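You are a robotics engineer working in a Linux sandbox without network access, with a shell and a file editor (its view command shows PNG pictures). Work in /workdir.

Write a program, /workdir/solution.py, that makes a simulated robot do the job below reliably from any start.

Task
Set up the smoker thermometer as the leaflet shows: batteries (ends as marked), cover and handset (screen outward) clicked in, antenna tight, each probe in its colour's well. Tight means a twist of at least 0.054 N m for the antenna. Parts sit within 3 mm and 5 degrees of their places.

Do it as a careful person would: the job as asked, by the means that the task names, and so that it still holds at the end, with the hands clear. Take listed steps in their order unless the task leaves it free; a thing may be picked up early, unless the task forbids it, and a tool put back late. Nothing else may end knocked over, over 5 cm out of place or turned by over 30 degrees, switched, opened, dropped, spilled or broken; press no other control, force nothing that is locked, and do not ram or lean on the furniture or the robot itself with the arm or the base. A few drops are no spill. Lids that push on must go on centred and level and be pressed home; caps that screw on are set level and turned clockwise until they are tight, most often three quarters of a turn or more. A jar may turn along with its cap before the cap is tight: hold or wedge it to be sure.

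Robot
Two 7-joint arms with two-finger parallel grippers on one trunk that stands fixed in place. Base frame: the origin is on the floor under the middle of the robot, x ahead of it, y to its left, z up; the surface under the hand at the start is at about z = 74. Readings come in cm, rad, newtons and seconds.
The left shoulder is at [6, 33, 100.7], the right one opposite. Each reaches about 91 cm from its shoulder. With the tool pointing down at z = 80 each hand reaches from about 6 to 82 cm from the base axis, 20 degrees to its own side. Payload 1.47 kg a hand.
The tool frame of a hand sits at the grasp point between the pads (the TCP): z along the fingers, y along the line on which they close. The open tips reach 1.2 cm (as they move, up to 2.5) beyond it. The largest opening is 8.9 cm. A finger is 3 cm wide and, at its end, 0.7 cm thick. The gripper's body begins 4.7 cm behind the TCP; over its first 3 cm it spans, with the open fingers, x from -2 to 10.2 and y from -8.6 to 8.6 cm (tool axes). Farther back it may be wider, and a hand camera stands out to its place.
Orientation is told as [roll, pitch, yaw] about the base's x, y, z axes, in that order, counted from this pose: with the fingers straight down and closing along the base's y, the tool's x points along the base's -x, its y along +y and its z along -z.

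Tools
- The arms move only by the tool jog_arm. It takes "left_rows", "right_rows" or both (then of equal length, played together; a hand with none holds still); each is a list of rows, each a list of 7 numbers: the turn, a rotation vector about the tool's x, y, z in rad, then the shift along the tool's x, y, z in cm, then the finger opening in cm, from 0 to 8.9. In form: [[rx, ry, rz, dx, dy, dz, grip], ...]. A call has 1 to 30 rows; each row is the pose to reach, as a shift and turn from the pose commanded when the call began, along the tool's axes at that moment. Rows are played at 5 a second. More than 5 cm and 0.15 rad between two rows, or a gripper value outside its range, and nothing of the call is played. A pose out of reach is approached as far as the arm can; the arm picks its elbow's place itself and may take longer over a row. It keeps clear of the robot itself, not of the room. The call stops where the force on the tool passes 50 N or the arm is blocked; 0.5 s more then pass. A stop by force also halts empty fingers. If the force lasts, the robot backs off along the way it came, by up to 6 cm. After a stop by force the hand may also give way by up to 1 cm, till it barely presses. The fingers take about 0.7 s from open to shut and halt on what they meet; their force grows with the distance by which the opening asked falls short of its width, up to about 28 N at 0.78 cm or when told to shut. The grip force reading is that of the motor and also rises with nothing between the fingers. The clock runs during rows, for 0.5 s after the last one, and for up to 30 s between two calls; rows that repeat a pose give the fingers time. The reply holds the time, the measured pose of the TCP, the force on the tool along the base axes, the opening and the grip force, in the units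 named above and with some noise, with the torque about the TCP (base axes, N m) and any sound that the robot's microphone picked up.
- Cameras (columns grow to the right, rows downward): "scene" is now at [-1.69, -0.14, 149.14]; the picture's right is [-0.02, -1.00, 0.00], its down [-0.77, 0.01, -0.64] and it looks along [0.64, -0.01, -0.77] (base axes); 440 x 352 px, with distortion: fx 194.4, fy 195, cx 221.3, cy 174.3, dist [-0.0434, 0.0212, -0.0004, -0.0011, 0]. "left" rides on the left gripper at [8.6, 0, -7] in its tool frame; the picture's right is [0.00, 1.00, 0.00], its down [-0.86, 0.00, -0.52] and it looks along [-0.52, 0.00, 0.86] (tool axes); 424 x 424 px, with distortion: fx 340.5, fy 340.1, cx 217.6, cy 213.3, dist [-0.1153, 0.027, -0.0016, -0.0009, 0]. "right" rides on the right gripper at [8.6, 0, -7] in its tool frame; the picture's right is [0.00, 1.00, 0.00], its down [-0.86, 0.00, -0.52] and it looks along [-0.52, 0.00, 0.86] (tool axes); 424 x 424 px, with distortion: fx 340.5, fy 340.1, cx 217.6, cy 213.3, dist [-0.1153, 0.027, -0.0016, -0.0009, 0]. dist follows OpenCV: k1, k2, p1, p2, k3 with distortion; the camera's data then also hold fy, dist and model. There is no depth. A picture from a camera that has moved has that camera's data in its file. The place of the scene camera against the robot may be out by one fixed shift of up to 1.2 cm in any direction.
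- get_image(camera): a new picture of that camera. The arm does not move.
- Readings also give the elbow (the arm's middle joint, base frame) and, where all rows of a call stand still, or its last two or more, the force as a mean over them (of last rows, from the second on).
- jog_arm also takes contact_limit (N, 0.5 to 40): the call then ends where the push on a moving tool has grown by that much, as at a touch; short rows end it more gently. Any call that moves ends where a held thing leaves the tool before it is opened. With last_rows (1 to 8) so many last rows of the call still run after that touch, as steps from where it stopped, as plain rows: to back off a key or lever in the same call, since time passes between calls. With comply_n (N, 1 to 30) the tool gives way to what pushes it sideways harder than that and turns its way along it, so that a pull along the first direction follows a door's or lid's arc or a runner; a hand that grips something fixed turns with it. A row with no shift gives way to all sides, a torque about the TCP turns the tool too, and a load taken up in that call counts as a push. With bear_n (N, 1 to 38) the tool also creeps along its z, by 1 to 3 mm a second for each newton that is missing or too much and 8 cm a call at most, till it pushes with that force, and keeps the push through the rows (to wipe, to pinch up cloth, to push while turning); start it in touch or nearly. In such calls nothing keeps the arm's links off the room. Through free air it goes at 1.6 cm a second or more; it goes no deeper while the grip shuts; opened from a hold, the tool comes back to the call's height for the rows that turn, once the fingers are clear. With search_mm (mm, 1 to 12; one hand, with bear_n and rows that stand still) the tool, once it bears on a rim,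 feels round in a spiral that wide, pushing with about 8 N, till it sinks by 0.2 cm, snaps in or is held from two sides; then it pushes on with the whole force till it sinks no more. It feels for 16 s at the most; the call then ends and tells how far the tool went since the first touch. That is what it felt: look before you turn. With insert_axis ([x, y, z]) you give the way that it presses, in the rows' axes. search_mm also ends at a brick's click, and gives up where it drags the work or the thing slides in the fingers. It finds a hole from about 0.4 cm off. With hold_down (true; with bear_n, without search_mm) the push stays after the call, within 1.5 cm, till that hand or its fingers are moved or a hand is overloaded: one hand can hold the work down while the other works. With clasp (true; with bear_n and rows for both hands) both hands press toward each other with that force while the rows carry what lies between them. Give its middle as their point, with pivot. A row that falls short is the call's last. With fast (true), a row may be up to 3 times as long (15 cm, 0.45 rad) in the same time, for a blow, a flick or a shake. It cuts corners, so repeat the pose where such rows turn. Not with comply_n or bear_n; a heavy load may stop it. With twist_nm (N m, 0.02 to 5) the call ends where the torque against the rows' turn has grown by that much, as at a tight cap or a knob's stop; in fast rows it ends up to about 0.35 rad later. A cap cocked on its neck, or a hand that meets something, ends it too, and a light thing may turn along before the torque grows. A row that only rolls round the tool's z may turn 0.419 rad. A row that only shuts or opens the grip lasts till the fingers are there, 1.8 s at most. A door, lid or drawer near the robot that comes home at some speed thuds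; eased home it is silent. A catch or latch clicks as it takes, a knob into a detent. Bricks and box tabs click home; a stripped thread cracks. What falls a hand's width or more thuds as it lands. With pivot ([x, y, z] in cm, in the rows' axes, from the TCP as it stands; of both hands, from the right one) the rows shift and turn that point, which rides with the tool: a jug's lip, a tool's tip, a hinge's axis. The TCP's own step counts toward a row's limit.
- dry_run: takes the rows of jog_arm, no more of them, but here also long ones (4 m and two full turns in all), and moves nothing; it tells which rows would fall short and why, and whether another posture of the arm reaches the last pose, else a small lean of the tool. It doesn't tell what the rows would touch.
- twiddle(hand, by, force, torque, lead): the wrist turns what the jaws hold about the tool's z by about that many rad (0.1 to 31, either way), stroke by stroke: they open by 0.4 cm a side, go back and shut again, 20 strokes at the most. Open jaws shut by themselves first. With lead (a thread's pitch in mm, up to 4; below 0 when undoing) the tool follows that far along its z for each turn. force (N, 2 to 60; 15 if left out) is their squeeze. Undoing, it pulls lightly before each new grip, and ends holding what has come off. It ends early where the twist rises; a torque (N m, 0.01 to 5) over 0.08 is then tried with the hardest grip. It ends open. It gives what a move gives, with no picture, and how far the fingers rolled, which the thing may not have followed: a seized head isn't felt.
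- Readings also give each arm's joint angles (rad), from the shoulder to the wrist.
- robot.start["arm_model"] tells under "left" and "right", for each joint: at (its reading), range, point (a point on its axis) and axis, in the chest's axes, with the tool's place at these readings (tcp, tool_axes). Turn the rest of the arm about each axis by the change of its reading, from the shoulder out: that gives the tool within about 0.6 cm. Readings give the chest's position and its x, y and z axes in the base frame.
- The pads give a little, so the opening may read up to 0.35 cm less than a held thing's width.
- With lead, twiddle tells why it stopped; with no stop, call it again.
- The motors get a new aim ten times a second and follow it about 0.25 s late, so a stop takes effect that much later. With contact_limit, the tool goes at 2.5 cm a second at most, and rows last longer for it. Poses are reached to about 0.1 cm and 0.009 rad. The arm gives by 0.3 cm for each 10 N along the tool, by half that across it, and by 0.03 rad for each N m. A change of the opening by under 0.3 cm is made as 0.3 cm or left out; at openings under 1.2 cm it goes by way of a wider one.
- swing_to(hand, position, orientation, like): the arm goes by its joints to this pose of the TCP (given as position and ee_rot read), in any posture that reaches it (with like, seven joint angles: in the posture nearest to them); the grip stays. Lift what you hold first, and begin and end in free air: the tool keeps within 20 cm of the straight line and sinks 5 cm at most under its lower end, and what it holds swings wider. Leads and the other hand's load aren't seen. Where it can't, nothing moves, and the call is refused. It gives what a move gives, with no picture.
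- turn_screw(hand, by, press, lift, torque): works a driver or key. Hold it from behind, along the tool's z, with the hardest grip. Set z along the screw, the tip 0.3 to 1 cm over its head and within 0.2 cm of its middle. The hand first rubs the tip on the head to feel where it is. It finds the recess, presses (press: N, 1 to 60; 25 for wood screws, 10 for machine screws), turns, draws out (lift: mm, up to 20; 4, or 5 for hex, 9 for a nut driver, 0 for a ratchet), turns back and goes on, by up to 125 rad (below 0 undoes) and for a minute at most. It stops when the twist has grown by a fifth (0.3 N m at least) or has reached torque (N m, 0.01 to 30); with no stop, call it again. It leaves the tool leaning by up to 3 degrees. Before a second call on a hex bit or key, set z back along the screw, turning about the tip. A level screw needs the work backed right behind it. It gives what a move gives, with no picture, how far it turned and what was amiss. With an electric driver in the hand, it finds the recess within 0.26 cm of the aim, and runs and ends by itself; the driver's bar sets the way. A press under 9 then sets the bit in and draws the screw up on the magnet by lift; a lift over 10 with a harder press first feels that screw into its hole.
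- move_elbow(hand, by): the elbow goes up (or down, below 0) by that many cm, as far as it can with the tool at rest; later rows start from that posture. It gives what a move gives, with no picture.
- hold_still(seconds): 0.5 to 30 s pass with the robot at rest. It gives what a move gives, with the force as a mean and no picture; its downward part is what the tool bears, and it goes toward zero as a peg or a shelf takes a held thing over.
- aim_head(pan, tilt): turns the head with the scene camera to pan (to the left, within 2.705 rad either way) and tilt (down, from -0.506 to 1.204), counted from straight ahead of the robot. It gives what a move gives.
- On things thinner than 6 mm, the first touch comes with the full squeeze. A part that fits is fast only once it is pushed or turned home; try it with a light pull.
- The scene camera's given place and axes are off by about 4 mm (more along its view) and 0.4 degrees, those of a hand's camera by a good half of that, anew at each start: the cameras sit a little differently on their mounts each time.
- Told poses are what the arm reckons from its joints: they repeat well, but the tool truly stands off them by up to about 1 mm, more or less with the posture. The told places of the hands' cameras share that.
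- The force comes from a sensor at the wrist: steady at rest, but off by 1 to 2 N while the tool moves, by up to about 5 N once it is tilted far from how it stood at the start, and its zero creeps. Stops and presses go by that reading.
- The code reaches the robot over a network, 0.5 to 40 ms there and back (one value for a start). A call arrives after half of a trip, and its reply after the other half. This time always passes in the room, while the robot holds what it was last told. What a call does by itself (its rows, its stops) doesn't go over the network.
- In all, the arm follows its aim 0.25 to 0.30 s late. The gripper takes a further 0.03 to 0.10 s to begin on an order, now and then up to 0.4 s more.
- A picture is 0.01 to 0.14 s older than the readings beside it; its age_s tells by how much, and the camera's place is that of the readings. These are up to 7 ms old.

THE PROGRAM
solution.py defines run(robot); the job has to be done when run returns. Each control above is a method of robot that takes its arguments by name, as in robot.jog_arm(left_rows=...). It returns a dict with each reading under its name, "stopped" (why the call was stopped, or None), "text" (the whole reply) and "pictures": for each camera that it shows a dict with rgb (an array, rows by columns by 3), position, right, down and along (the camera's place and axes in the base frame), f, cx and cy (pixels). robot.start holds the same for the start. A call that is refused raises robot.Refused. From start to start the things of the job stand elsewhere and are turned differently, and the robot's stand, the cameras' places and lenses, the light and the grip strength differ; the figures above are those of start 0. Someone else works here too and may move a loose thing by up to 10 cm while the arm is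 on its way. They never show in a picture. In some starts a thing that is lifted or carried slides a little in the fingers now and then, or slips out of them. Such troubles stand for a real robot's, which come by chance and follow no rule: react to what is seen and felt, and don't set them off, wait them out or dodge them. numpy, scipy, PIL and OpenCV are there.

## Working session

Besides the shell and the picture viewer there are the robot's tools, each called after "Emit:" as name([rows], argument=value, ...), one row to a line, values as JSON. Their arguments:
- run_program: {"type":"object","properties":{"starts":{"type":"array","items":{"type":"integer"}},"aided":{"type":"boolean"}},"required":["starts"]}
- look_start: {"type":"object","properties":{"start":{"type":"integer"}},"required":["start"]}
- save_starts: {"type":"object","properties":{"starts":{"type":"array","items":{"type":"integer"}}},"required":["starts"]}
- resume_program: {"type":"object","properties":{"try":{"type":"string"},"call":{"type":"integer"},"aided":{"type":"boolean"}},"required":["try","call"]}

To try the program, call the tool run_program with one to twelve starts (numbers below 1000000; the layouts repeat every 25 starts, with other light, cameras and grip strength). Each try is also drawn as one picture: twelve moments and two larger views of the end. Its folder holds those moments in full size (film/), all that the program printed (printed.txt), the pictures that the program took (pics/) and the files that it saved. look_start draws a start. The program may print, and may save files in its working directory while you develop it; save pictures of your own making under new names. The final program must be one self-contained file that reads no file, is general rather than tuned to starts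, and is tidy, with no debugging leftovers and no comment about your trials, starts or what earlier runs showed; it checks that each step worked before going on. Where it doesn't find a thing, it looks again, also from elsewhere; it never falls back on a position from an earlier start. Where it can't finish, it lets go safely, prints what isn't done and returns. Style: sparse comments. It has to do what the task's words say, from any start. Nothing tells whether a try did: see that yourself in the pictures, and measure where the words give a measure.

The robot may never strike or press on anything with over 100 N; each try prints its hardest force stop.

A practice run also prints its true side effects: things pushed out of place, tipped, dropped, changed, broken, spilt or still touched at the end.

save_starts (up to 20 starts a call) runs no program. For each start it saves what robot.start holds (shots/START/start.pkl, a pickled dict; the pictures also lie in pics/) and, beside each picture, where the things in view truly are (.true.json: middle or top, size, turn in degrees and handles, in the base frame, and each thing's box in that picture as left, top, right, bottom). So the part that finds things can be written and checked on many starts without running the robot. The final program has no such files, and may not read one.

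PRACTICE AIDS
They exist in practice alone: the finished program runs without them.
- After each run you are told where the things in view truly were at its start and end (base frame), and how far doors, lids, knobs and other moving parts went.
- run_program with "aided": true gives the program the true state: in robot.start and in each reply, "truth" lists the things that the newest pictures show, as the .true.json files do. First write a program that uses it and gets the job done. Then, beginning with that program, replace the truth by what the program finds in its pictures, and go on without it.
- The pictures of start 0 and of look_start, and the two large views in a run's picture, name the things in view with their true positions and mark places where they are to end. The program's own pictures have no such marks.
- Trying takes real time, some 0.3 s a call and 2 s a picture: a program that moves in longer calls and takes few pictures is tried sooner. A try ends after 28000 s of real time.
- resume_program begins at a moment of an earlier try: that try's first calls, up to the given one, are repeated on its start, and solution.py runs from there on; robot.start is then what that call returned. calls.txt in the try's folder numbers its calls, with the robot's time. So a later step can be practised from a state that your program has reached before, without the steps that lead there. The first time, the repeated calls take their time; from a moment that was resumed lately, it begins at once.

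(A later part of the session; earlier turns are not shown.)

```bash
cd /workdir; cat > tools_truth.py <<'E'
import json,glob,numpy as np,pickle,sys
for s in range(25):
    d=pickle.load(open(f'shots/{s}/start.pkl','rb'))
    th={}
    for c in ['scene','left','right']:
        for t in json.load(open(f'shots/{s}/pics/000_{c}.true.json'))['things']:
            k=(t['name'],tuple(t['centre']))
            if k not in th: th[k]=t
    dock=[t['centre'] for t in th.values() if t['name']=='thermometer dock']
    if not dock:
        dock=[np.array(t['centre'])-[8.5,17.5,-1.3] for t in th.values() if t['name']=='antenna']
    if not dock:
        dock=[np.array(t['centre'])-[4.5,-20.5,1.2] for t in th.values() if t['name']=='red probe']
    dock=np.array(dock[0])
    print('== start',s,'dock',dock,'L',d['left_position'],'R',d['right_position'], 'probes',[(t['name'][0],round(t['centre'][1]-dock[1],1)) for t in th.values() if 'probe' in t['name']])
    for t in th.values():
        if t['name'] in('thermometer dock',): continue
        if ('probe' in t['name'] or 'board' in t['name'] or 'antenna' in t['name']): continue
        p=(np.array(t['centre'][:2])-dock[:2])
        print('   %-14s'%t['name'],np.round(p,1),'z %.1f'%(t['centre'][2]-75.2),'yaw',t['yaw'],'tilt',t['tilt'],np.round(np.array(t['foot_top_z'])-75.2,1))
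E
python3 tools_truth.py | tail -n +30
```

```text
   handset        [-10.4  -9.2] z 0.9 yaw -83.0 tilt 90 [0.  1.8]
== start 5 dock [64.2 -5.5 80.4] L [35.77, 16.05, 110.22] R [33.59, -62.05, 106.67] probes []
   battery        [-2.  16.7] z 1.1 yaw 92.0 tilt 1 [0.3 1.9]
   battery        [-11.5  21. ] z 0.7 yaw 93.0 tilt 11 [-0.1  1.6]
   battery        [10.1 12.1] z 0.7 yaw 35.0 tilt 11 [-0.1  1.6]
   battery cover  [10.8 30.8] z 0.5 yaw -173.0 tilt 8 [-1.3  2.3]
   handset        [ -1.1 -21.6] z 0.9 yaw 6.0 tilt 90 [0.  1.8]
== start 6 dock [64.2 -0.5 80.4] L [44.22, 13.75, 104.24] R [35.33, -60.27, 106.53] probes [('y', np.float64(-28.5))]
   battery        [-4.9 22.6] z 0.7 yaw 69.0 tilt 11 [-0.1  1.6]
   battery        [-7.2 30.4] z 0.7 yaw 130.0 tilt 11 [-0.1  1.6]
   battery        [10.1  2.1] z 0.7 yaw 177.0 tilt 11 [-0.1  1.6]
   battery cover  [10.9 31.7] z 0.5 yaw -77.0 tilt 8 [-1.3  2.3]
   handset        [ -3.8 -14.7] z 0.9 yaw -85.0 tilt 90 [0.  1.8]
== start 7 dock [64.2 -0.5 80.4] L [41.26, 20.88, 109.51] R [45.31, -66.45, 101.98] probes [('r', np.float64(-20.5)), ('y', np.float64(-28.5)), ('g', np.float64(-16.5)), ('b', np.float64(-24.5))]
   battery        [-11.8  24. ] z 0.7 yaw -17.0 tilt 11 [-0.1  1.6]
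   battery        [-2.1 17.5] z 1.1 yaw 90.0 tilt 5 [0.3 1.9]
   battery        [ 1.  18.7] z 0.7 yaw 102.0 tilt 11 [-0.1  1.6]
   battery cover  [ 0.8 29.7] z 0.6 yaw -6.0 tilt 8 [-1.2  2.4]
   handset        [ -8.3 -27.2] z 0.9 yaw -107.0 tilt 90 [0.  1.8]
== start 8 dock [59.2 -5.5 80.4] L [43.02, 17.06, 107.37] R [34.6, -61.06, 106.96] probes [('r', np.float64(-20.5)), ('y', np.float64(-28.5)), ('g', np.float64(-16.5)), ('b', np.float64(-24.5))]
   battery        [11.4 27. ] z 0.7 yaw 154.0 tilt 11 [-0.1  1.6]
   battery        [-2.1 17.5] z 1.1 yaw 90.0 tilt 5 [0.3 1.9]
   battery        [ 2.9 17.5] z 1.1 yaw -90.0 tilt 5 [0.3 1.9]
   battery cover  [-1.  27.9] z 1.1 yaw 83.0 tilt 0 [0.  2.2]
   handset        [-13.2 -26.7] z 0.6 yaw 102.0 tilt 77 [-1.3  2.5]
== start 9 dock [59.2 -0.5 80.4] L [43.32, 16.15, 104.18] R [35.08, -60.46, 103.79] probes [('r', np.float64(-20.5)), ('y', np.float64(-28.5)), ('b', np.float64(-24.5))]
   battery        [-9.1 24.5] z 0.7 yaw 97.0 tilt 11 [-0.1  1.6]
   battery        [-2.1 17.5] z 1.1 yaw 90.0 tilt 5 [0.3 1.9]
   battery        [10.6 -2.6] z 0.7 yaw -87.0 tilt 3 [0.  1.5]
   battery cover  [-1.  29.4] z 0.6 yaw -178.0 tilt 7 [-1.1  2.3]
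   handset        [-12.8 -12.7] z 0.7 yaw 91.0 tilt 74 [-1.3  2.7]
== start 10 dock [59.2 -5.5 80.4] L [41.88, 19.68, 104.9] R [35.02, -60.6, 105.63] probes [('r', np.float64(-20.5)), ('y', np.float64(-28.5)), ('g', np.float64(-16.5)), ('b', np.float64(-24.5))]
   battery        [ 2.8 27. ] z 0.7 yaw 107.0 tilt 11 [-0.1  1.6]
   battery        [ 9.4 29.6] z 0.7 yaw 164.0 tilt 11 [-0.1  1.6]
   battery        [ 9.  24.3] z 0.7 yaw -14.0 tilt 11 [-0.1  1.6]
   battery cover  [-10.2  26.5] z 0.6 yaw -94.0 tilt 7 [-1.1  2.3]
   handset        [-10.4 -16. ] z 0.9 yaw 143.0 tilt 90 [0.  1.8]
== start 11 dock [59.2  4.5 80.4] L [46.06, 27.01, 101.68] R [47.19, -64.14, 103.58] probes [('r', np.float64(-20.5)), ('y', np.float64(-28.5)), ('g', np.float64(-16.5)), ('b', np.float64(-24.5))]
   battery        [-10.9  24. ] z 0.7 yaw -54.0 tilt 0 [0.  1.4]
   battery        [-2.1 17.5] z 1.1 yaw 90.0 tilt 5 [0.3 1.9]
   battery        [10.1  9.1] z 0.7 yaw 93.0 tilt 0 [0.  1.4]
   battery cover  [ 9.4 29.2] z 0.6 yaw -166.0 tilt 7 [-1.2  2.4]
   handset        [-10.4  -5.3] z 0.9 yaw -4.0 tilt 90 [0.  1.8]
== start 12 dock [59.2  9.5 80.4] L [30.63, 64.53, 112.42] R [39.21, -55.34, 107.48] probes [('r', np.float64(-20.5)), ('y', np.float64(-28.5)), ('g', np.float64(-16.5)), ('b', np.float64(-24.5))]
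   battery        [ 5.4 28.2] z 0.7 yaw -88.0 tilt 21 [-0.2  1.7]
   battery        [11.2 25.1] z 0.7 yaw 116.0 tilt 11 [-0.1  1.6]
   battery cover  [-3.1 31.1] z 1.1 yaw 124.0 tilt 16 [-1.4  3.5]
   handset        [-11.9  -9.5] z 0.9 yaw 165.0 tilt 90 [0.  1.8]
== start 13 dock [59.2  4.5 80.4] L [36.76, 13.52, 108.63] R [45.14, -66.62, 106.36] probes [('r', np.float64(-20.5)), ('y', np.float64(-28.5)), ('g', np.float64(-16.5)), ('b', np.float64(-24.5))]
   battery        [-9.4 18.6] z 0.7 yaw -18.0 tilt 11 [-0.1  1.6]
   battery        [10.8 36.1] z -0.5 yaw -2.0 tilt 14 [-1.3  0.4]
   battery cover  [-7.  27.3] z 1.1 yaw 105.0 tilt 0 [0.  2.2]
   handset        [ -4.2 -24.8] z 3.9 yaw -147.0 tilt 0 [0.  7.8]
== start 14 dock [64.2 -5.5 80.4] L [37.61, 10.87, 109.74] R [34.0, -61.64, 105.87] probes [('r', np.float64(-20.5)), ('y', np.float64(-28.5)), ('g', np.float64(-16.5)), ('b', np.float64(-24.5))]
   battery        [-2.9 17.1] z 0.7 yaw -13.0 tilt 78 [-0.1  1.6]
   battery        [-9.  24.5] z 0.7 yaw 41.0 tilt 31 [-0.3  1.7]
   battery        [ 2.9 17.5] z 1.1 yaw -90.0 tilt 5 [0.3 1.9]
   battery cover  [ 0.  30.2] z 0.6 yaw -164.0 tilt 8 [-1.3  2.4]
   handset        [ -5.6 -27.6] z 0.9 yaw -99.0 tilt 90 [0.  1.8]
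== start 15 dock [59.2 -0.5 80.4] L [40.53, 22.23, 105.22] R [44.63, -67.26, 99.38] probes [('r', np.float64(-20.5)), ('y', np.float64(-28.5)), ('g', np.float64(-16.5)), ('b', np.float64(-24.5))]
   battery        [-9.8 16.4] z 0.7 yaw -135.0 tilt 0 [0.  1.4]
   battery        [ 6.2 28.3] z 0.7 yaw -164.0 tilt 0 [0.  1.4]
   battery        [ 5.6 17.1] z 0.7 yaw -90.0 tilt 0 [0.  1.4]
   battery cover  [-4.9 29.3] z 1.1 yaw -61.0 tilt 0 [0.  2.2]
   handset        [ -4.4 -14.9] z 0.9 yaw -104.0 tilt 90 [0.  1.8]
== start 16 dock [59.2  4.5 80.4] L [33.32, 20.6, 112.36] R [47.79, -63.29, 104.59] probes [('r', np.float64(-20.5)), ('y', np.float64(-28.5)), ('g', np.float64(-16.5)), ('b', np.float64(-24.5))]
   battery        [-11.5  17.7] z 0.7 yaw 36.0 tilt 11 [-0.1  1.6]
   battery        [-2.1 17.5] z 1.1 yaw 90.0 tilt 5 [0.3 1.9]
   battery        [ 8.2 22.7] z 0.7 yaw 93.0 tilt 11 [-0.1  1.6]
   battery cover  [-2.8 28.4] z 1.1 yaw 71.0 tilt 0 [0.  2.2]
   handset        [-12.6  -7. ] z 0.8 yaw 42.0 tilt 81 [-1.2  2.8]
== start 17 dock [59.2 -5.5 80.4] L [43.66, 15.38, 104.65] R [34.48, -61.2, 106.49] probes [('y', np.float64(-28.5))]
   battery        [ 0.3 25.4] z 0.7 yaw -90.0 tilt 0 [0.  1.4]
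   battery        [-0.4 34.4] z -0.5 yaw -174.0 tilt 161 [-1.4  0.4]
   battery        [ 2.9 17.5] z 1.1 yaw -90.0 tilt 5 [0.3 1.9]
   battery cover  [ 9.8 26.2] z 1.1 yaw -174.0 tilt 0 [0.  2.2]
   handset        [ -8.7 -27.7] z 0.9 yaw 48.0 tilt 90 [0.  1.8]
== start 18 dock [59.2  9.5 80.4] L [45.12, 22.87, 109.38] R [38.4, -56.46, 109.55] probes [('r', np.float64(-20.5)), ('y', np.float64(-28.5)), ('g', np.float64(-16.5)), ('b', np.float64(-24.5))]
   battery        [-17.5  19.9] z -0.5 yaw -140.0 tilt 161 [-1.4  0.4]
   battery        [-10.4  24. ] z 0.7 yaw 140.0 tilt 11 [-0.1  1.6]
   battery cover  [ 4.7 26.5] z 1.1 yaw -94.0 tilt 0 [0.  2.2]
   handset        [-12.  -27.5] z 0.9 yaw -18.0 tilt 90 [0.  1.8]
== start 19 dock [64.2 -0.5 80.4] L [44.25, 13.68, 101.58] R [35.09, -60.55, 106.05] probes [('r', np.float64(-20.5)), ('y', np.float64(-28.5)), ('g', np.float64(-16.5)), ('b', np.float64(-24.5))]
   battery        [-9.  23.6] z 0.7 yaw -19.0 tilt 0 [0.  1.4]
   battery        [-2.1 17.5] z 1.1 yaw 90.0 tilt 5 [0.3 1.9]
   battery        [12.8 -2.5] z -0.5 yaw 91.0 tilt 0 [-1.2  0.2]
   battery cover  [ 5.7 26.1] z 1.1 yaw 44.0 tilt 0 [0.  2.2]
   handset        [-10.6  -1.7] z 0.9 yaw 13.0 tilt 90 [0.  1.8]
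== start 20 dock [64.2  9.5 80.4] L [40.24, 22.84, 110.7] R [40.36, -53.58, 106.12] probes [('r', np.float64(-20.5)), ('g', np.float64(-16.5)), ('b', np.float64(-24.5))]
   battery        [-10.5  27.2] z 0.7 yaw -38.0 tilt 11 [-0.1  1.6]
   battery        [-10.  13.] z 0.7 yaw 111.0 tilt 41 [-0.3  1.7]
   battery        [ 0.8 21.2] z 0.7 yaw 2.0 tilt 11 [-0.1  1.6]
   battery cover  [12.4 28. ] z 0.5 yaw -66.0 tilt 8 [-1.3  2.3]
   handset        [-11.5 -19.8] z 0.9 yaw 0.0 tilt 90 [0.  1.8]
== start 21 dock [64.2  9.5 80.4] L [36.7, 28.16, 109.35] R [39.39, -55.13, 107.54] probes []
   battery        [-11.3  17.6] z 0.7 yaw -123.0 tilt 11 [-0.1  1.6]
   battery        [-2.1 17.5] z 1.1 yaw 90.0 tilt 5 [0.3 1.9]
   battery        [10.5 13.8] z 0.7 yaw 20.0 tilt 11 [-0.1  1.6]
   battery cover  [-5.8 31.2] z 0.5 yaw -12.0 tilt 8 [-1.3  2.3]
   handset        [-12.5 -12.5] z 0.8 yaw 47.0 tilt 80 [-1.2  2.8]
== start 22 dock [ 59.2 -10.5  80.4] L [45.14, 10.33, 103.4] R [31.42, -63.89, 102.87] probes [('r', np.float64(-20.5)), ('y', np.float64(-28.5)), ('g', np.float64(-16.5)), ('b', np.float64(-24.5))]
   battery        [-8.5 17.8] z 0.7 yaw -177.0 tilt 0 [0.  1.4]
   battery        [-8.1 27.2] z 0.7 yaw 120.0 tilt 0 [0.  1.4]
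   battery        [ 2.9 17.5] z 1.1 yaw -90.0 tilt 5 [0.3 1.9]
   battery cover  [ 6.7 28.2] z 0.7 yaw 10.0 tilt 6 [-1.   2.4]
   handset        [-10.3 -29.1] z 0.9 yaw 114.0 tilt 90 [0.  1.8]
== start 23 dock [59.2 -5.5 80.4] L [36.99, 12.95, 109.55] R [40.04, -23.2, 109.37] probes [('r', np.float64(-20.5)), ('y', np.float64(-28.5)), ('g', np.float64(-16.5)), ('b', np.float64(-24.5))]
   battery        [-10.8  18.4] z 0.7 yaw -180.0 tilt 11 [-0.1  1.6]
   battery        [-3.5 27.1] z 0.7 yaw 115.0 tilt 11 [-0.1  1.6]
   battery        [ 9.6 10.3] z 0.7 yaw -65.0 tilt 40 [-0.3  1.7]
   battery cover  [10.1 30.4] z 0.6 yaw 156.0 tilt 8 [-1.3  2.4]
   handset        [-10.2  -5.3] z 0.9 yaw 169.0 tilt 90 [0.  1.8]
== start 24 dock [59.2  9.5 80.4] L [37.91, 26.61, 111.06] R [40.33, -53.57, 103.28] probes [('r', np.float64(-20.5)), ('y', np.float64(-28.5)), ('b', np.float64(-24.5))]
   battery        [-10.8  20.9] z 0.7 yaw 173.0 tilt 11 [-0.1  1.6]
   battery        [-2.1 17.5] z 1.1 yaw 90.0 tilt 5 [0.3 1.9]
   battery        [ 8.9 23.4] z 0.7 yaw 145.0 tilt 11 [-0.1  1.6]
   battery cover  [-4.7 29. ] z 1.1 yaw 50.0 tilt 0 [0.  2.2]
   handset        [ -4.  -33.2] z 0.5 yaw 176.0 tilt 78 [-1.3  2.2]
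```

```bash
cd /workdir; mkdir -p dev; cat > dev/base0.py <<'E'
import numpy as np, cv2, pickle
from scipy.spatial.transform import Rotation as Rot
R0=np.diag([-1.,1.,-1.])
def rot_of(rpy): return Rot.from_euler('xyz',rpy).as_matrix()@R0
def rpy_of(R): return Rot.from_matrix(R@R0).as_euler('xyz')
def down(yaw=0,pitch=0,roll=0): return rot_of([roll,pitch,yaw])
class Arm:
    def __init__(s,robot,side,st):
        s.robot=robot; s.side=side; s.st=st; s.grip=8.9
    @property
    def p(s): return np.array(s.st['last'][s.side+'_position'],float)
    @property
    def R(s): return rot_of(s.st['last'][s.side+'_ee_rot'])
    def jog(s,rows,**k):
        r=s.robot.jog_arm(**{s.side+'_rows':[list(map(float,x)) for x in rows]},**k)
        s.st['last']=r
        if r['stopped']: print('STOP',s.side,r['stopped'])
        return r
    def go(s,p,R=None,grip=None,step=4.5,rstep=0.14,**k):
        if grip is not None: s.grip=grip
        if R is None: R=s.R
        d=s.R.T@(np.array(p,float)-s.p); w=Rot.from_matrix(s.R.T@R).as_rotvec()
        n=int(max(1,np.ceil(np.linalg.norm(d)/step),np.ceil(np.linalg.norm(w)/rstep)))
        if n>30:
            s.go(s.p+(np.array(p)-s.p)/2,s.R@Rot.from_rotvec(w/2).as_matrix(),step=step,rstep=rstep)
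            return s.go(p,R,step=step,rstep=rstep,**k)
        return s.jog([[*(w*i/n),*(d*i/n),s.grip] for i in range(1,n+1)],**k)
    def look(s,target,dist,R,name=None):
        along=R@np.array([-0.516,0,0.8565])
        cam=np.array(target,float)-along*dist
        r=s.go(cam-R@np.array([8.6,0,-7]),R)
        r=s.robot.get_image(camera=s.side); s.st['last']=r
        if name: pickle.dump(r,open(name+'.pkl','wb'))
        return r
E
cat dev/base0.py > solution.py; cat >> solution.py <<'E'
def run(robot):
    st={'last':robot.start}
    L=Arm(robot,'left',st); Rr=Arm(robot,'right',st)
    print(robot.start['truth'])
    D=np.array([59.2,-0.5,75.2])
    r=L.look(D+[0,5,3],32,down(0),'a0'); print(r['text']); print(r.keys()); print(r.get('truth'))
    L.look(D+[0,5,3],18,down(0),'a1')
    L.look(D+[0,5,3],18,down(0,0.5),'a2')
    L.look(D+[0,-6,3],20,down(0,0.5),'a3')
    L.go(D+[-10,0,30],down(0))
    r=L.look(D+[24,0,12],34,down(0,-0.5),'a4'); print(r['text'])
    for i,(y,z) in enumerate([(8,18),(-8,18),(8,8),(-8,8)]):
        L.look(D+[24,y,z],22,down(0,-0.5),'a5%d'%i)
    L.go(D+[-10,0,30],down(0))
    L.look(D+[3,19,1],22,down(0,0.3),'a6')
    r=L.look(D+[-2,28,1],17,down(0,0.),'a7'); print(r['text'])
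    L.go(D+[-20,30,30],down(0))
    Rr.go(D+[-10,-30,30],down(0))
    Rr.look(D+[-4,-28,1],24,down(0,0.),'b0')
    Rr.look(D+[4,-22,9],20,down(0,0.),'b1')
    Rr.look(D+[4,-6,9],18,down(0,0.2),'b2')
    Rr.look(D+[-3,-6,3],20,down(0,0.),'b3')
E
```

```text
(no output)
```

Emit:
run_program(starts=[0], aided=true)

```text
start 0: the program crashed; ended at 2 s after 2 calls; force stops 0; side effects: none; picture: runs/004_start0/film.png
truly, at the start (base frame, cm): red probe middle [63.7, -21.0, 81.6], turned -90.0 degrees; yellow probe middle [63.7, -29.0, 81.6], turned -90.0 degrees; green probe middle [63.7, -17.0, 81.6], turned -90.0 degrees; blue probe middle [63.7, -25.0, 81.6], turned -90.0 degrees; battery middle [40.5, 23.8, 74.7], turned -90.0 degrees; battery middle [46.3, 14.4, 75.6], turned -172.0 degrees; battery middle [68.5, 24.1, 75.9], turned 41.0 degrees; battery cover middle [56.9, 28.0, 76.3], turned 148.0 degrees; antenna middle [67.7, 17.0, 79.1], turned -90.0 degrees; handset middle [55.6, -34.1, 75.7], turned 15.0 degrees; thermometer dock middle [59.2, -0.5, 80.4], turned -90.0 degrees; cream prep board middle [59.2, -0.5, 79.2], turned -90.0 degrees
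truly, at the end (base frame, cm): red probe middle [63.7, -21.0, 81.6], turned -90.0 degrees; yellow probe middle [63.7, -29.0, 81.6], turned -90.0 degrees; green probe middle [63.7, -17.0, 81.6], turned -90.0 degrees; blue probe middle [63.7, -25.0, 81.6], turned -90.0 degrees; battery middle [40.5, 23.8, 74.7], turned -90.0 degrees; battery middle [46.3, 14.4, 75.6], turned -172.0 degrees; battery middle [68.5, 24.1, 75.9], turned 41.0 degrees; battery cover middle [56.9, 28.0, 76.3], turned 148.0 degrees; antenna middle [67.7, 17.0, 79.1], turned -90.0 degrees; handset middle [55.6, -34.1, 75.7], turned 15.0 degrees; thermometer dock middle [59.2, -0.5, 80.4], turned -90.0 degrees; cream prep board middle [59.2, -0.5, 79.2], turned -90.0 degrees; thermometer leaflet middle [84.7, -6.4, 87.3], turned -87.0 degrees
[{'name': 'red probe', 'centre': [63.7, -21.0, 81.6], 'size': [1.5, 1.5, 12.1], 'yaw': -90.0, 'tilt': 0, 'foot_top_z': [75.6, 87.7]}, {'name': 'yellow probe', 'centre': [63.7, -29.0, 81.6], 'size': [1.5, 1.5, 12.1], 'yaw': -90.0, 'tilt': 0, 'foot_top_z': [75.6, 87.7]}, {'name': 'green probe', 'centre': [63.7, -17.0, 81.6], 'size': [1.5, 1.5, 12.1], 'yaw': -90.0, 'tilt': 0, 'foot_top_z': [75.6, 87.7]}, {'name': 'blue probe', 'centre': [63.7, -25.0, 81.6], 'size': [1.5, 1.5, 12.1], 'yaw': -90.0, 'tilt': 0, 'foot_top_z': [75.6, 87.7]}, {'name': 'battery', 'centre': [40.5, 23.8, 74.7], 'size': [5.0, 1.4, 1.4], 'yaw': -90.0, 'tilt': 109, 'foot_top_z': [73.8, 75.6]}, {'name': 'battery', 'centre': [46.3, 14.4, 75.6], 'size': [5.0, 1.4, 1.4], 'yaw': -172.0, 'tilt': 24, 'foot_top_z': [73.9, 77.3]}, {'name': 'battery', 'centre': [68.5, 24.1, 75.9], 'size': [5.0, 1.4, 1.4], 'yaw': 41.0, 'tilt': 11, 'foot_top_z': [75.1, 76.8]}, {'name': 'battery cover', 'centre': [56.9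, 28.0, 76.3], 'size': [6.0, 10.0, 2.2], 'yaw': 148.0, 'tilt': 0, 'foot_top_z': [75.2, 77.4]}, {'name': 'antenna', 'centre': [67.7, 17.0, 79.1], 'size': [1.8, 1.8, 7.8], 'yaw': -90.0, 'tilt': 0, 'foot_top_z': [75.2, 83.0]}, {'name': 'handset', 'centre': [55.6, -34.1, 75.7], 'size': [5.6, 1.8, 7.8], 'yaw': 15.0, 'tilt': 99, 'foot_top_z': [74.0, 77.3]}, {'name': 'thermometer dock', 'centre': [59.2, -0.5, 80.4], 'size': [23.0, 12.0, 10.5], 'yaw': -90.0, 'tilt': 0, 'foot_top_z': [75.2, 85.7]}, {'name': 'cream prep board', 'centre': [59.2, -0.5, 79.2], 'size': [62.0, 24.0, 10.4], 'yaw': -90.0, 'tilt': 0, 'foot_top_z': [74.0, 84.4]}, {'name': 'thermometer leaflet', 'centre': [84.7, -6.4, 87.3], 'size': [42.0, 19.3, 26.5], 'yaw': -87.0, 'tilt': 0, 'foot_top_z': [74.0, 100.5]}]
Traceback (most recent call last):
  File "solution.py", line 41, in run
    L.look(D+[0,5,3],18,down(0),'a1')
    ~~~~~~^^^^^^^^^^^^^^^^^^^^^^^^^^^
  File "solution.py", line 31, in look
    r=s.go(cam-R@np.array([8.6,0,-7]),R)
  File "solution.py", line 22, in go
    d=s.R.T@(np.array(p,float)-s.p); w=Rot.from_matrix(s.R.T@R).as_rotvec()
      ^^^
  File "solution.py", line 13, in R
    def R(s): return rot_of(s.st['last'][s.side+'_ee_rot'])
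                            ~~~~~~~~~~~~^^^^^^^^^^^^^^^^^^
KeyError: 'left_ee_rot'
```

```bash
cd /workdir; sed -i "s/r=s.robot.get_image(camera=s.side); s.st\['last'\]=r/r=s.robot.get_image(camera=s.side)/" dev/base0.py solution.py; sed -i "s/print(robot.start\['truth'\])/pass/; s/; print(r.get('truth'))//" solution.py; ls -R runs/004_start0; cat runs/004_start0/calls.txt
```

```text
runs/004_start0:
a0.pkl
calls.txt
film
film.png
pics
printed.txt
solution.py

runs/004_start0/film:
00_0s.png
01_0s.png
02_0s.png
03_0s.png
04_0s.png
05_0s.png
06_2s.png
07_2s.png
08_2s.png
09_2s.png
10_2s.png
11_2s.png

runs/004_start0/pics:
000_left.json
000_left.png
000_right.json
000_right.png
000_scene.json
000_scene.png
002_left.json
002_left.png
1 1.8 s jog_arm
2 1.8 s get_image
```

Emit:
run_program(starts=[0], aided=true)

```text
start 0: the program ran to its end; ended at 36 s after 34 calls; force stops 0; side effects: none; picture: runs/005_start0/film.png
truly, at the start (base frame, cm): red probe middle [63.7, -21.0, 81.6], turned -90.0 degrees; yellow probe middle [63.7, -29.0, 81.6], turned -90.0 degrees; green probe middle [63.7, -17.0, 81.6], turned -90.0 degrees; blue probe middle [63.7, -25.0, 81.6], turned -90.0 degrees; battery middle [40.5, 23.8, 74.7], turned -90.0 degrees; battery middle [46.3, 14.4, 75.6], turned -172.0 degrees; battery middle [68.5, 24.1, 75.9], turned 41.0 degrees; battery cover middle [56.9, 28.0, 76.3], turned 148.0 degrees; antenna middle [67.7, 17.0, 79.1], turned -90.0 degrees; handset middle [55.6, -34.1, 75.7], turned 15.0 degrees; thermometer dock middle [59.2, -0.5, 80.4], turned -90.0 degrees; cream prep board middle [59.2, -0.5, 79.2], turned -90.0 degrees
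truly, at the end (base frame, cm): red probe middle [63.7, -21.0, 81.6], turned -90.0 degrees; yellow probe middle [63.7, -29.0, 81.6], turned -90.0 degrees; blue probe middle [63.7, -25.0, 81.6], turned -90.0 degrees; battery middle [40.5, 23.8, 74.7], turned -90.0 degrees; battery middle [46.3, 14.4, 75.6], turned -172.0 degrees; battery middle [68.5, 24.1, 75.9], turned 41.0 degrees; battery cover middle [56.9, 28.0, 76.3], turned 148.0 degrees; antenna middle [67.7, 17.0, 79.1], turned -90.0 degrees; handset middle [55.6, -34.1, 75.7], turned 15.0 degrees; thermometer dock middle [59.8, -0.5, 80.4], turned -93.0 degrees; cream prep board middle [59.2, -0.5, 79.2], turned -90.0 degrees; thermometer leaflet middle [84.7, -6.4, 87.3], turned -87.0 degrees
taken
dict_keys(['stopped', 'text', 'taken', 'truth', 'pictures'])
taken
taken
```

```bash
cd /workdir; cat > dev/mont.py <<'E'
import sys,pickle,glob,os,re
from PIL import Image,ImageDraw
import numpy as np
def load(f):
    if f.endswith('.pkl'):
        r=pickle.load(open(f,'rb')); return Image.fromarray(np.array(list(r['pictures'].values())[0]['rgb']).astype('uint8'))
    return Image.open(f).convert('RGB')
out=sys.argv[1]; cols=int(sys.argv[2]); sc=float(sys.argv[3]); fs=sys.argv[4:]
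ims=[load(f) for f in fs]
ims=[m.resize((int(m.width*sc),int(m.height*sc)),Image.LANCZOS) for m in ims]
w=max(m.width for m in ims);h=max(m.height for m in ims)
W=Image.new('RGB',(w*cols,h*((len(ims)+cols-1)//cols)))
for i,m in enumerate(ims):
    ImageDraw.Draw(m).text((3,3),'/'.join(fs[i].split('/')[-3:]).replace('pics/',''),fill=(0,255,255))
    W.paste(m,((i%cols)*w,(i//cols)*h))
W.save(out)
E
cd runs/005_start0; python3 ../../dev/mont.py ../../v/a.png 2 1.8 a0.pkl a1.pkl a2.pkl a3.pkl;  python3 ../../dev/mont.py ../../v/b.png 2 1.8 a5?.pkl; cat calls.txt | tr '\n' ';'
```

```text
1 1.8 s jog_arm;2 1.8 s get_image;3 3.2 s jog_arm;4 3.2 s get_image;5 4.6 s jog_arm;6 4.6 s get_image;7 5.4 s jog_arm;8 5.4 s get_image;9 7.5 s jog_arm;10 8.9 s jog_arm;11 8.9 s get_image;12 10.9 s jog_arm;13 10.9 s get_image;14 13.2 s jog_arm;15 13.2 s get_image;16 15.7 s jog_arm;17 15.7 s get_image;18 17.9 s jog_arm;19 18.0 s get_image;20 19.9 s jog_arm;21 22.7 s jog_arm;22 22.7 s get_image;23 24.7 s jog_arm;24 24.7 s get_image;25 26.7 s jog_arm;26 29.8 s jog_arm;27 31.3 s jog_arm;28 31.3 s get_image;29 32.5 s jog_arm;30 32.5 s get_image;31 34.9 s jog_arm;32 34.9 s get_image;33 36.2 s jog_arm;34 36.2 s get_image;
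```

View /workdir/v/a.png

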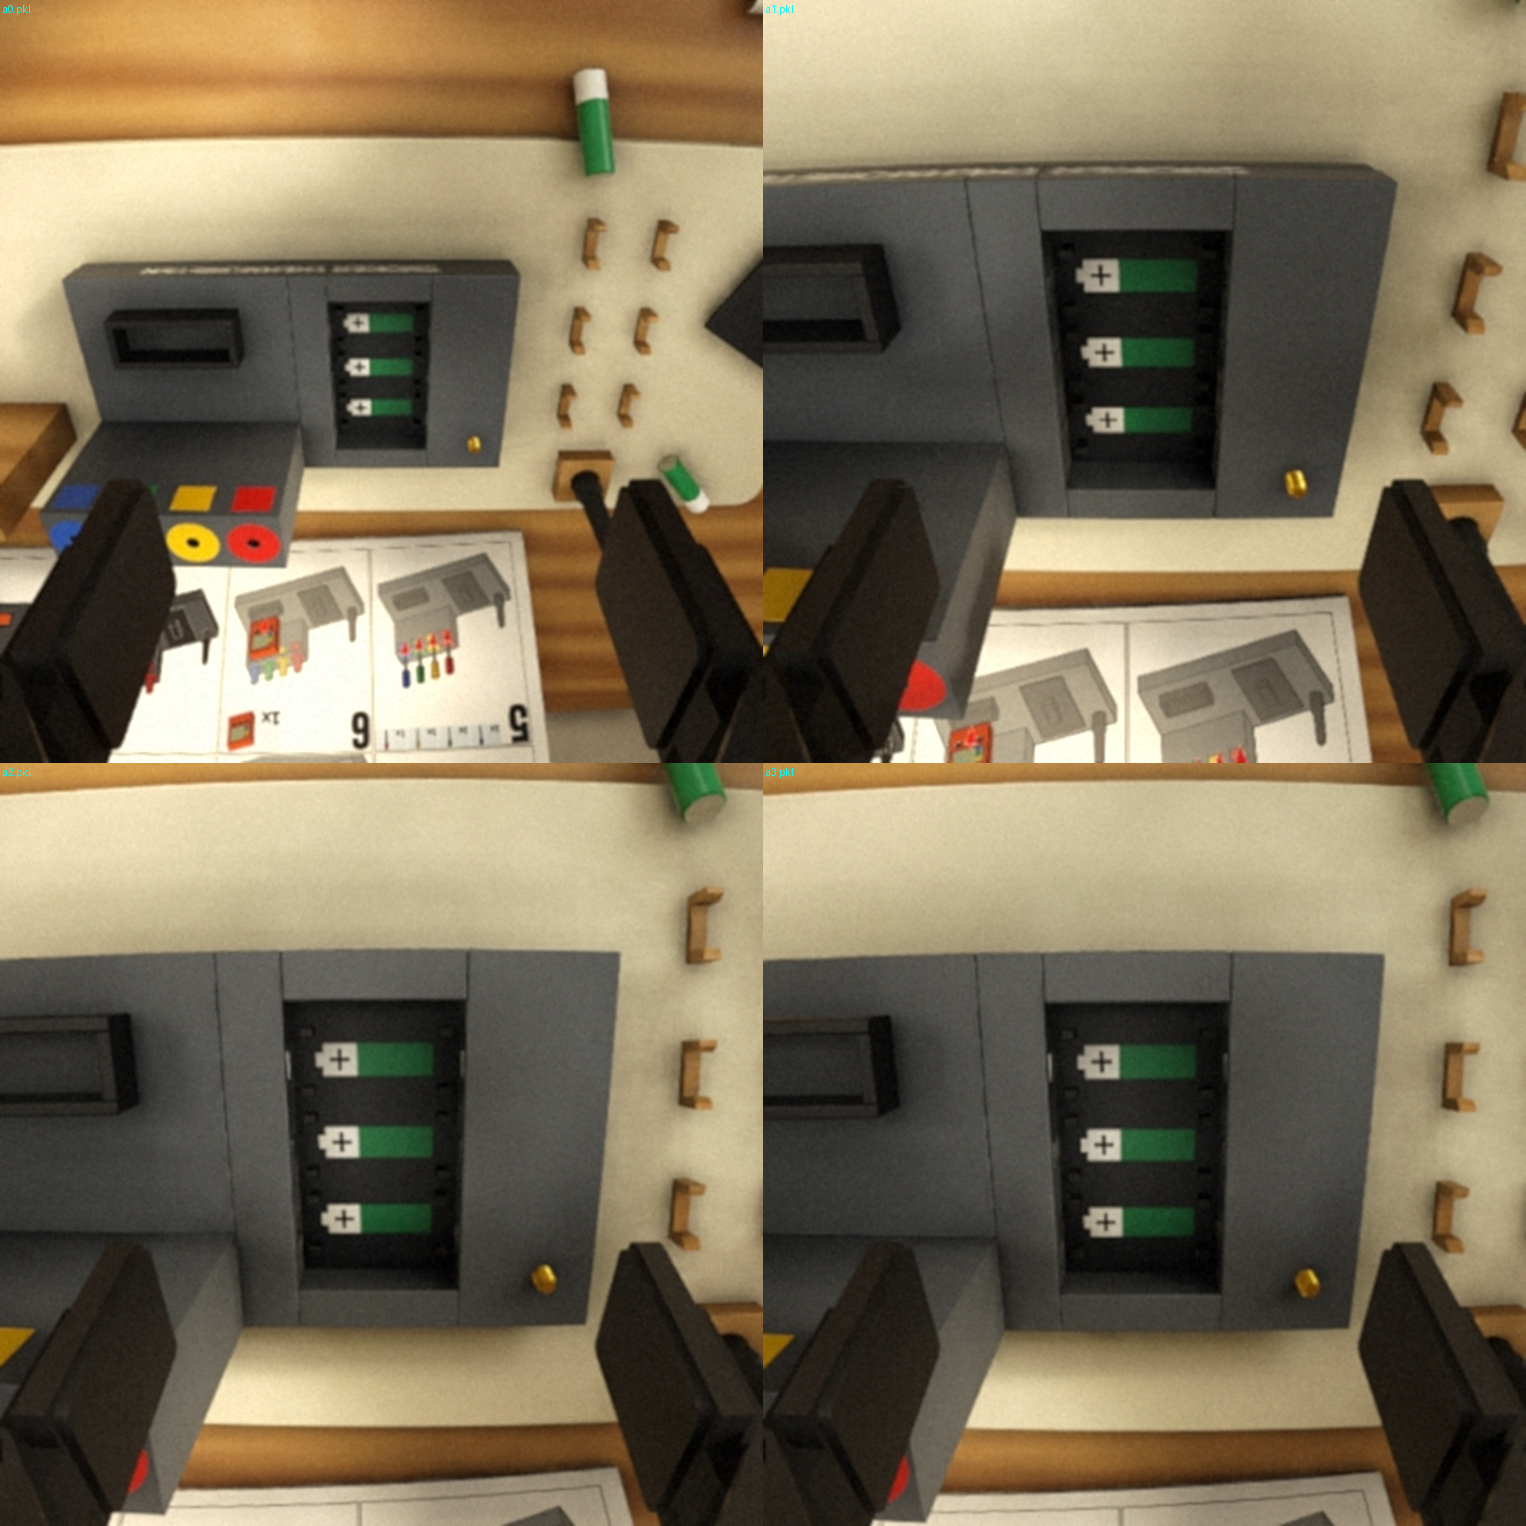

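View /workdir/v/b.png

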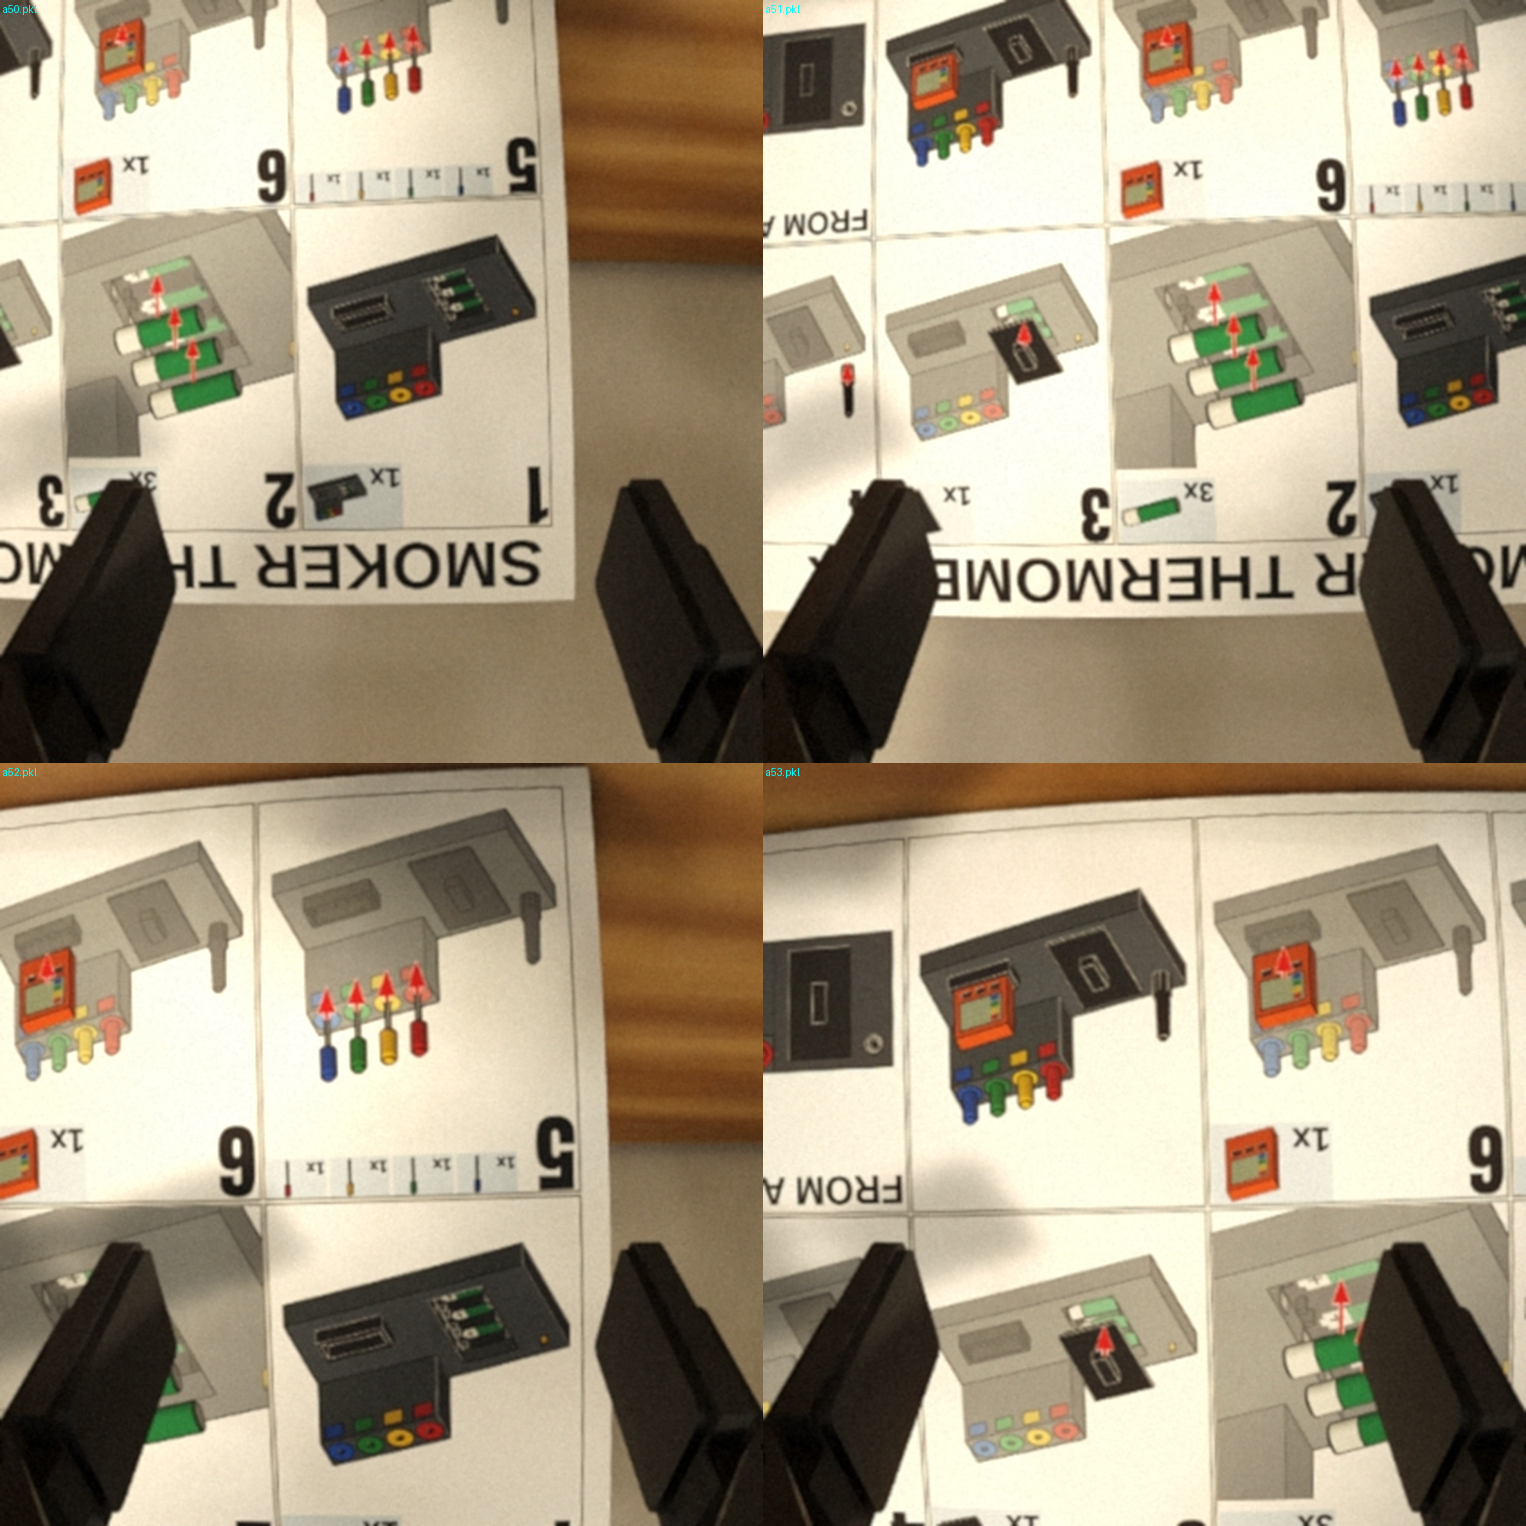

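```bash
cd /workdir/runs/005_start0; python3 ../../dev/mont.py ../../v/a.png 3 1.25 a6.pkl a7.pkl b0.pkl b1.pkl b2.pkl b3.pkl; python3 -c "
import pickle
r=pickle.load(open('b3.pkl','rb')); print(r['truth'][-3:])"
```

```text
[{'name': 'thermometer dock', 'centre': [59.8, -0.5, 80.4], 'size': [23.0, 12.0, 10.5], 'yaw': -93.0, 'tilt': 0, 'foot_top_z': [75.2, 85.7]}, {'name': 'cream prep board', 'centre': [59.2, -0.5, 79.2], 'size': [62.0, 24.0, 10.4], 'yaw': -90.0, 'tilt': 0, 'foot_top_z': [74.0, 84.4]}, {'name': 'thermometer leaflet', 'centre': [84.7, -6.4, 87.3], 'size': [42.0, 19.3, 26.5], 'yaw': -87.0, 'tilt': 0, 'foot_top_z': [74.0, 100.5]}]
```

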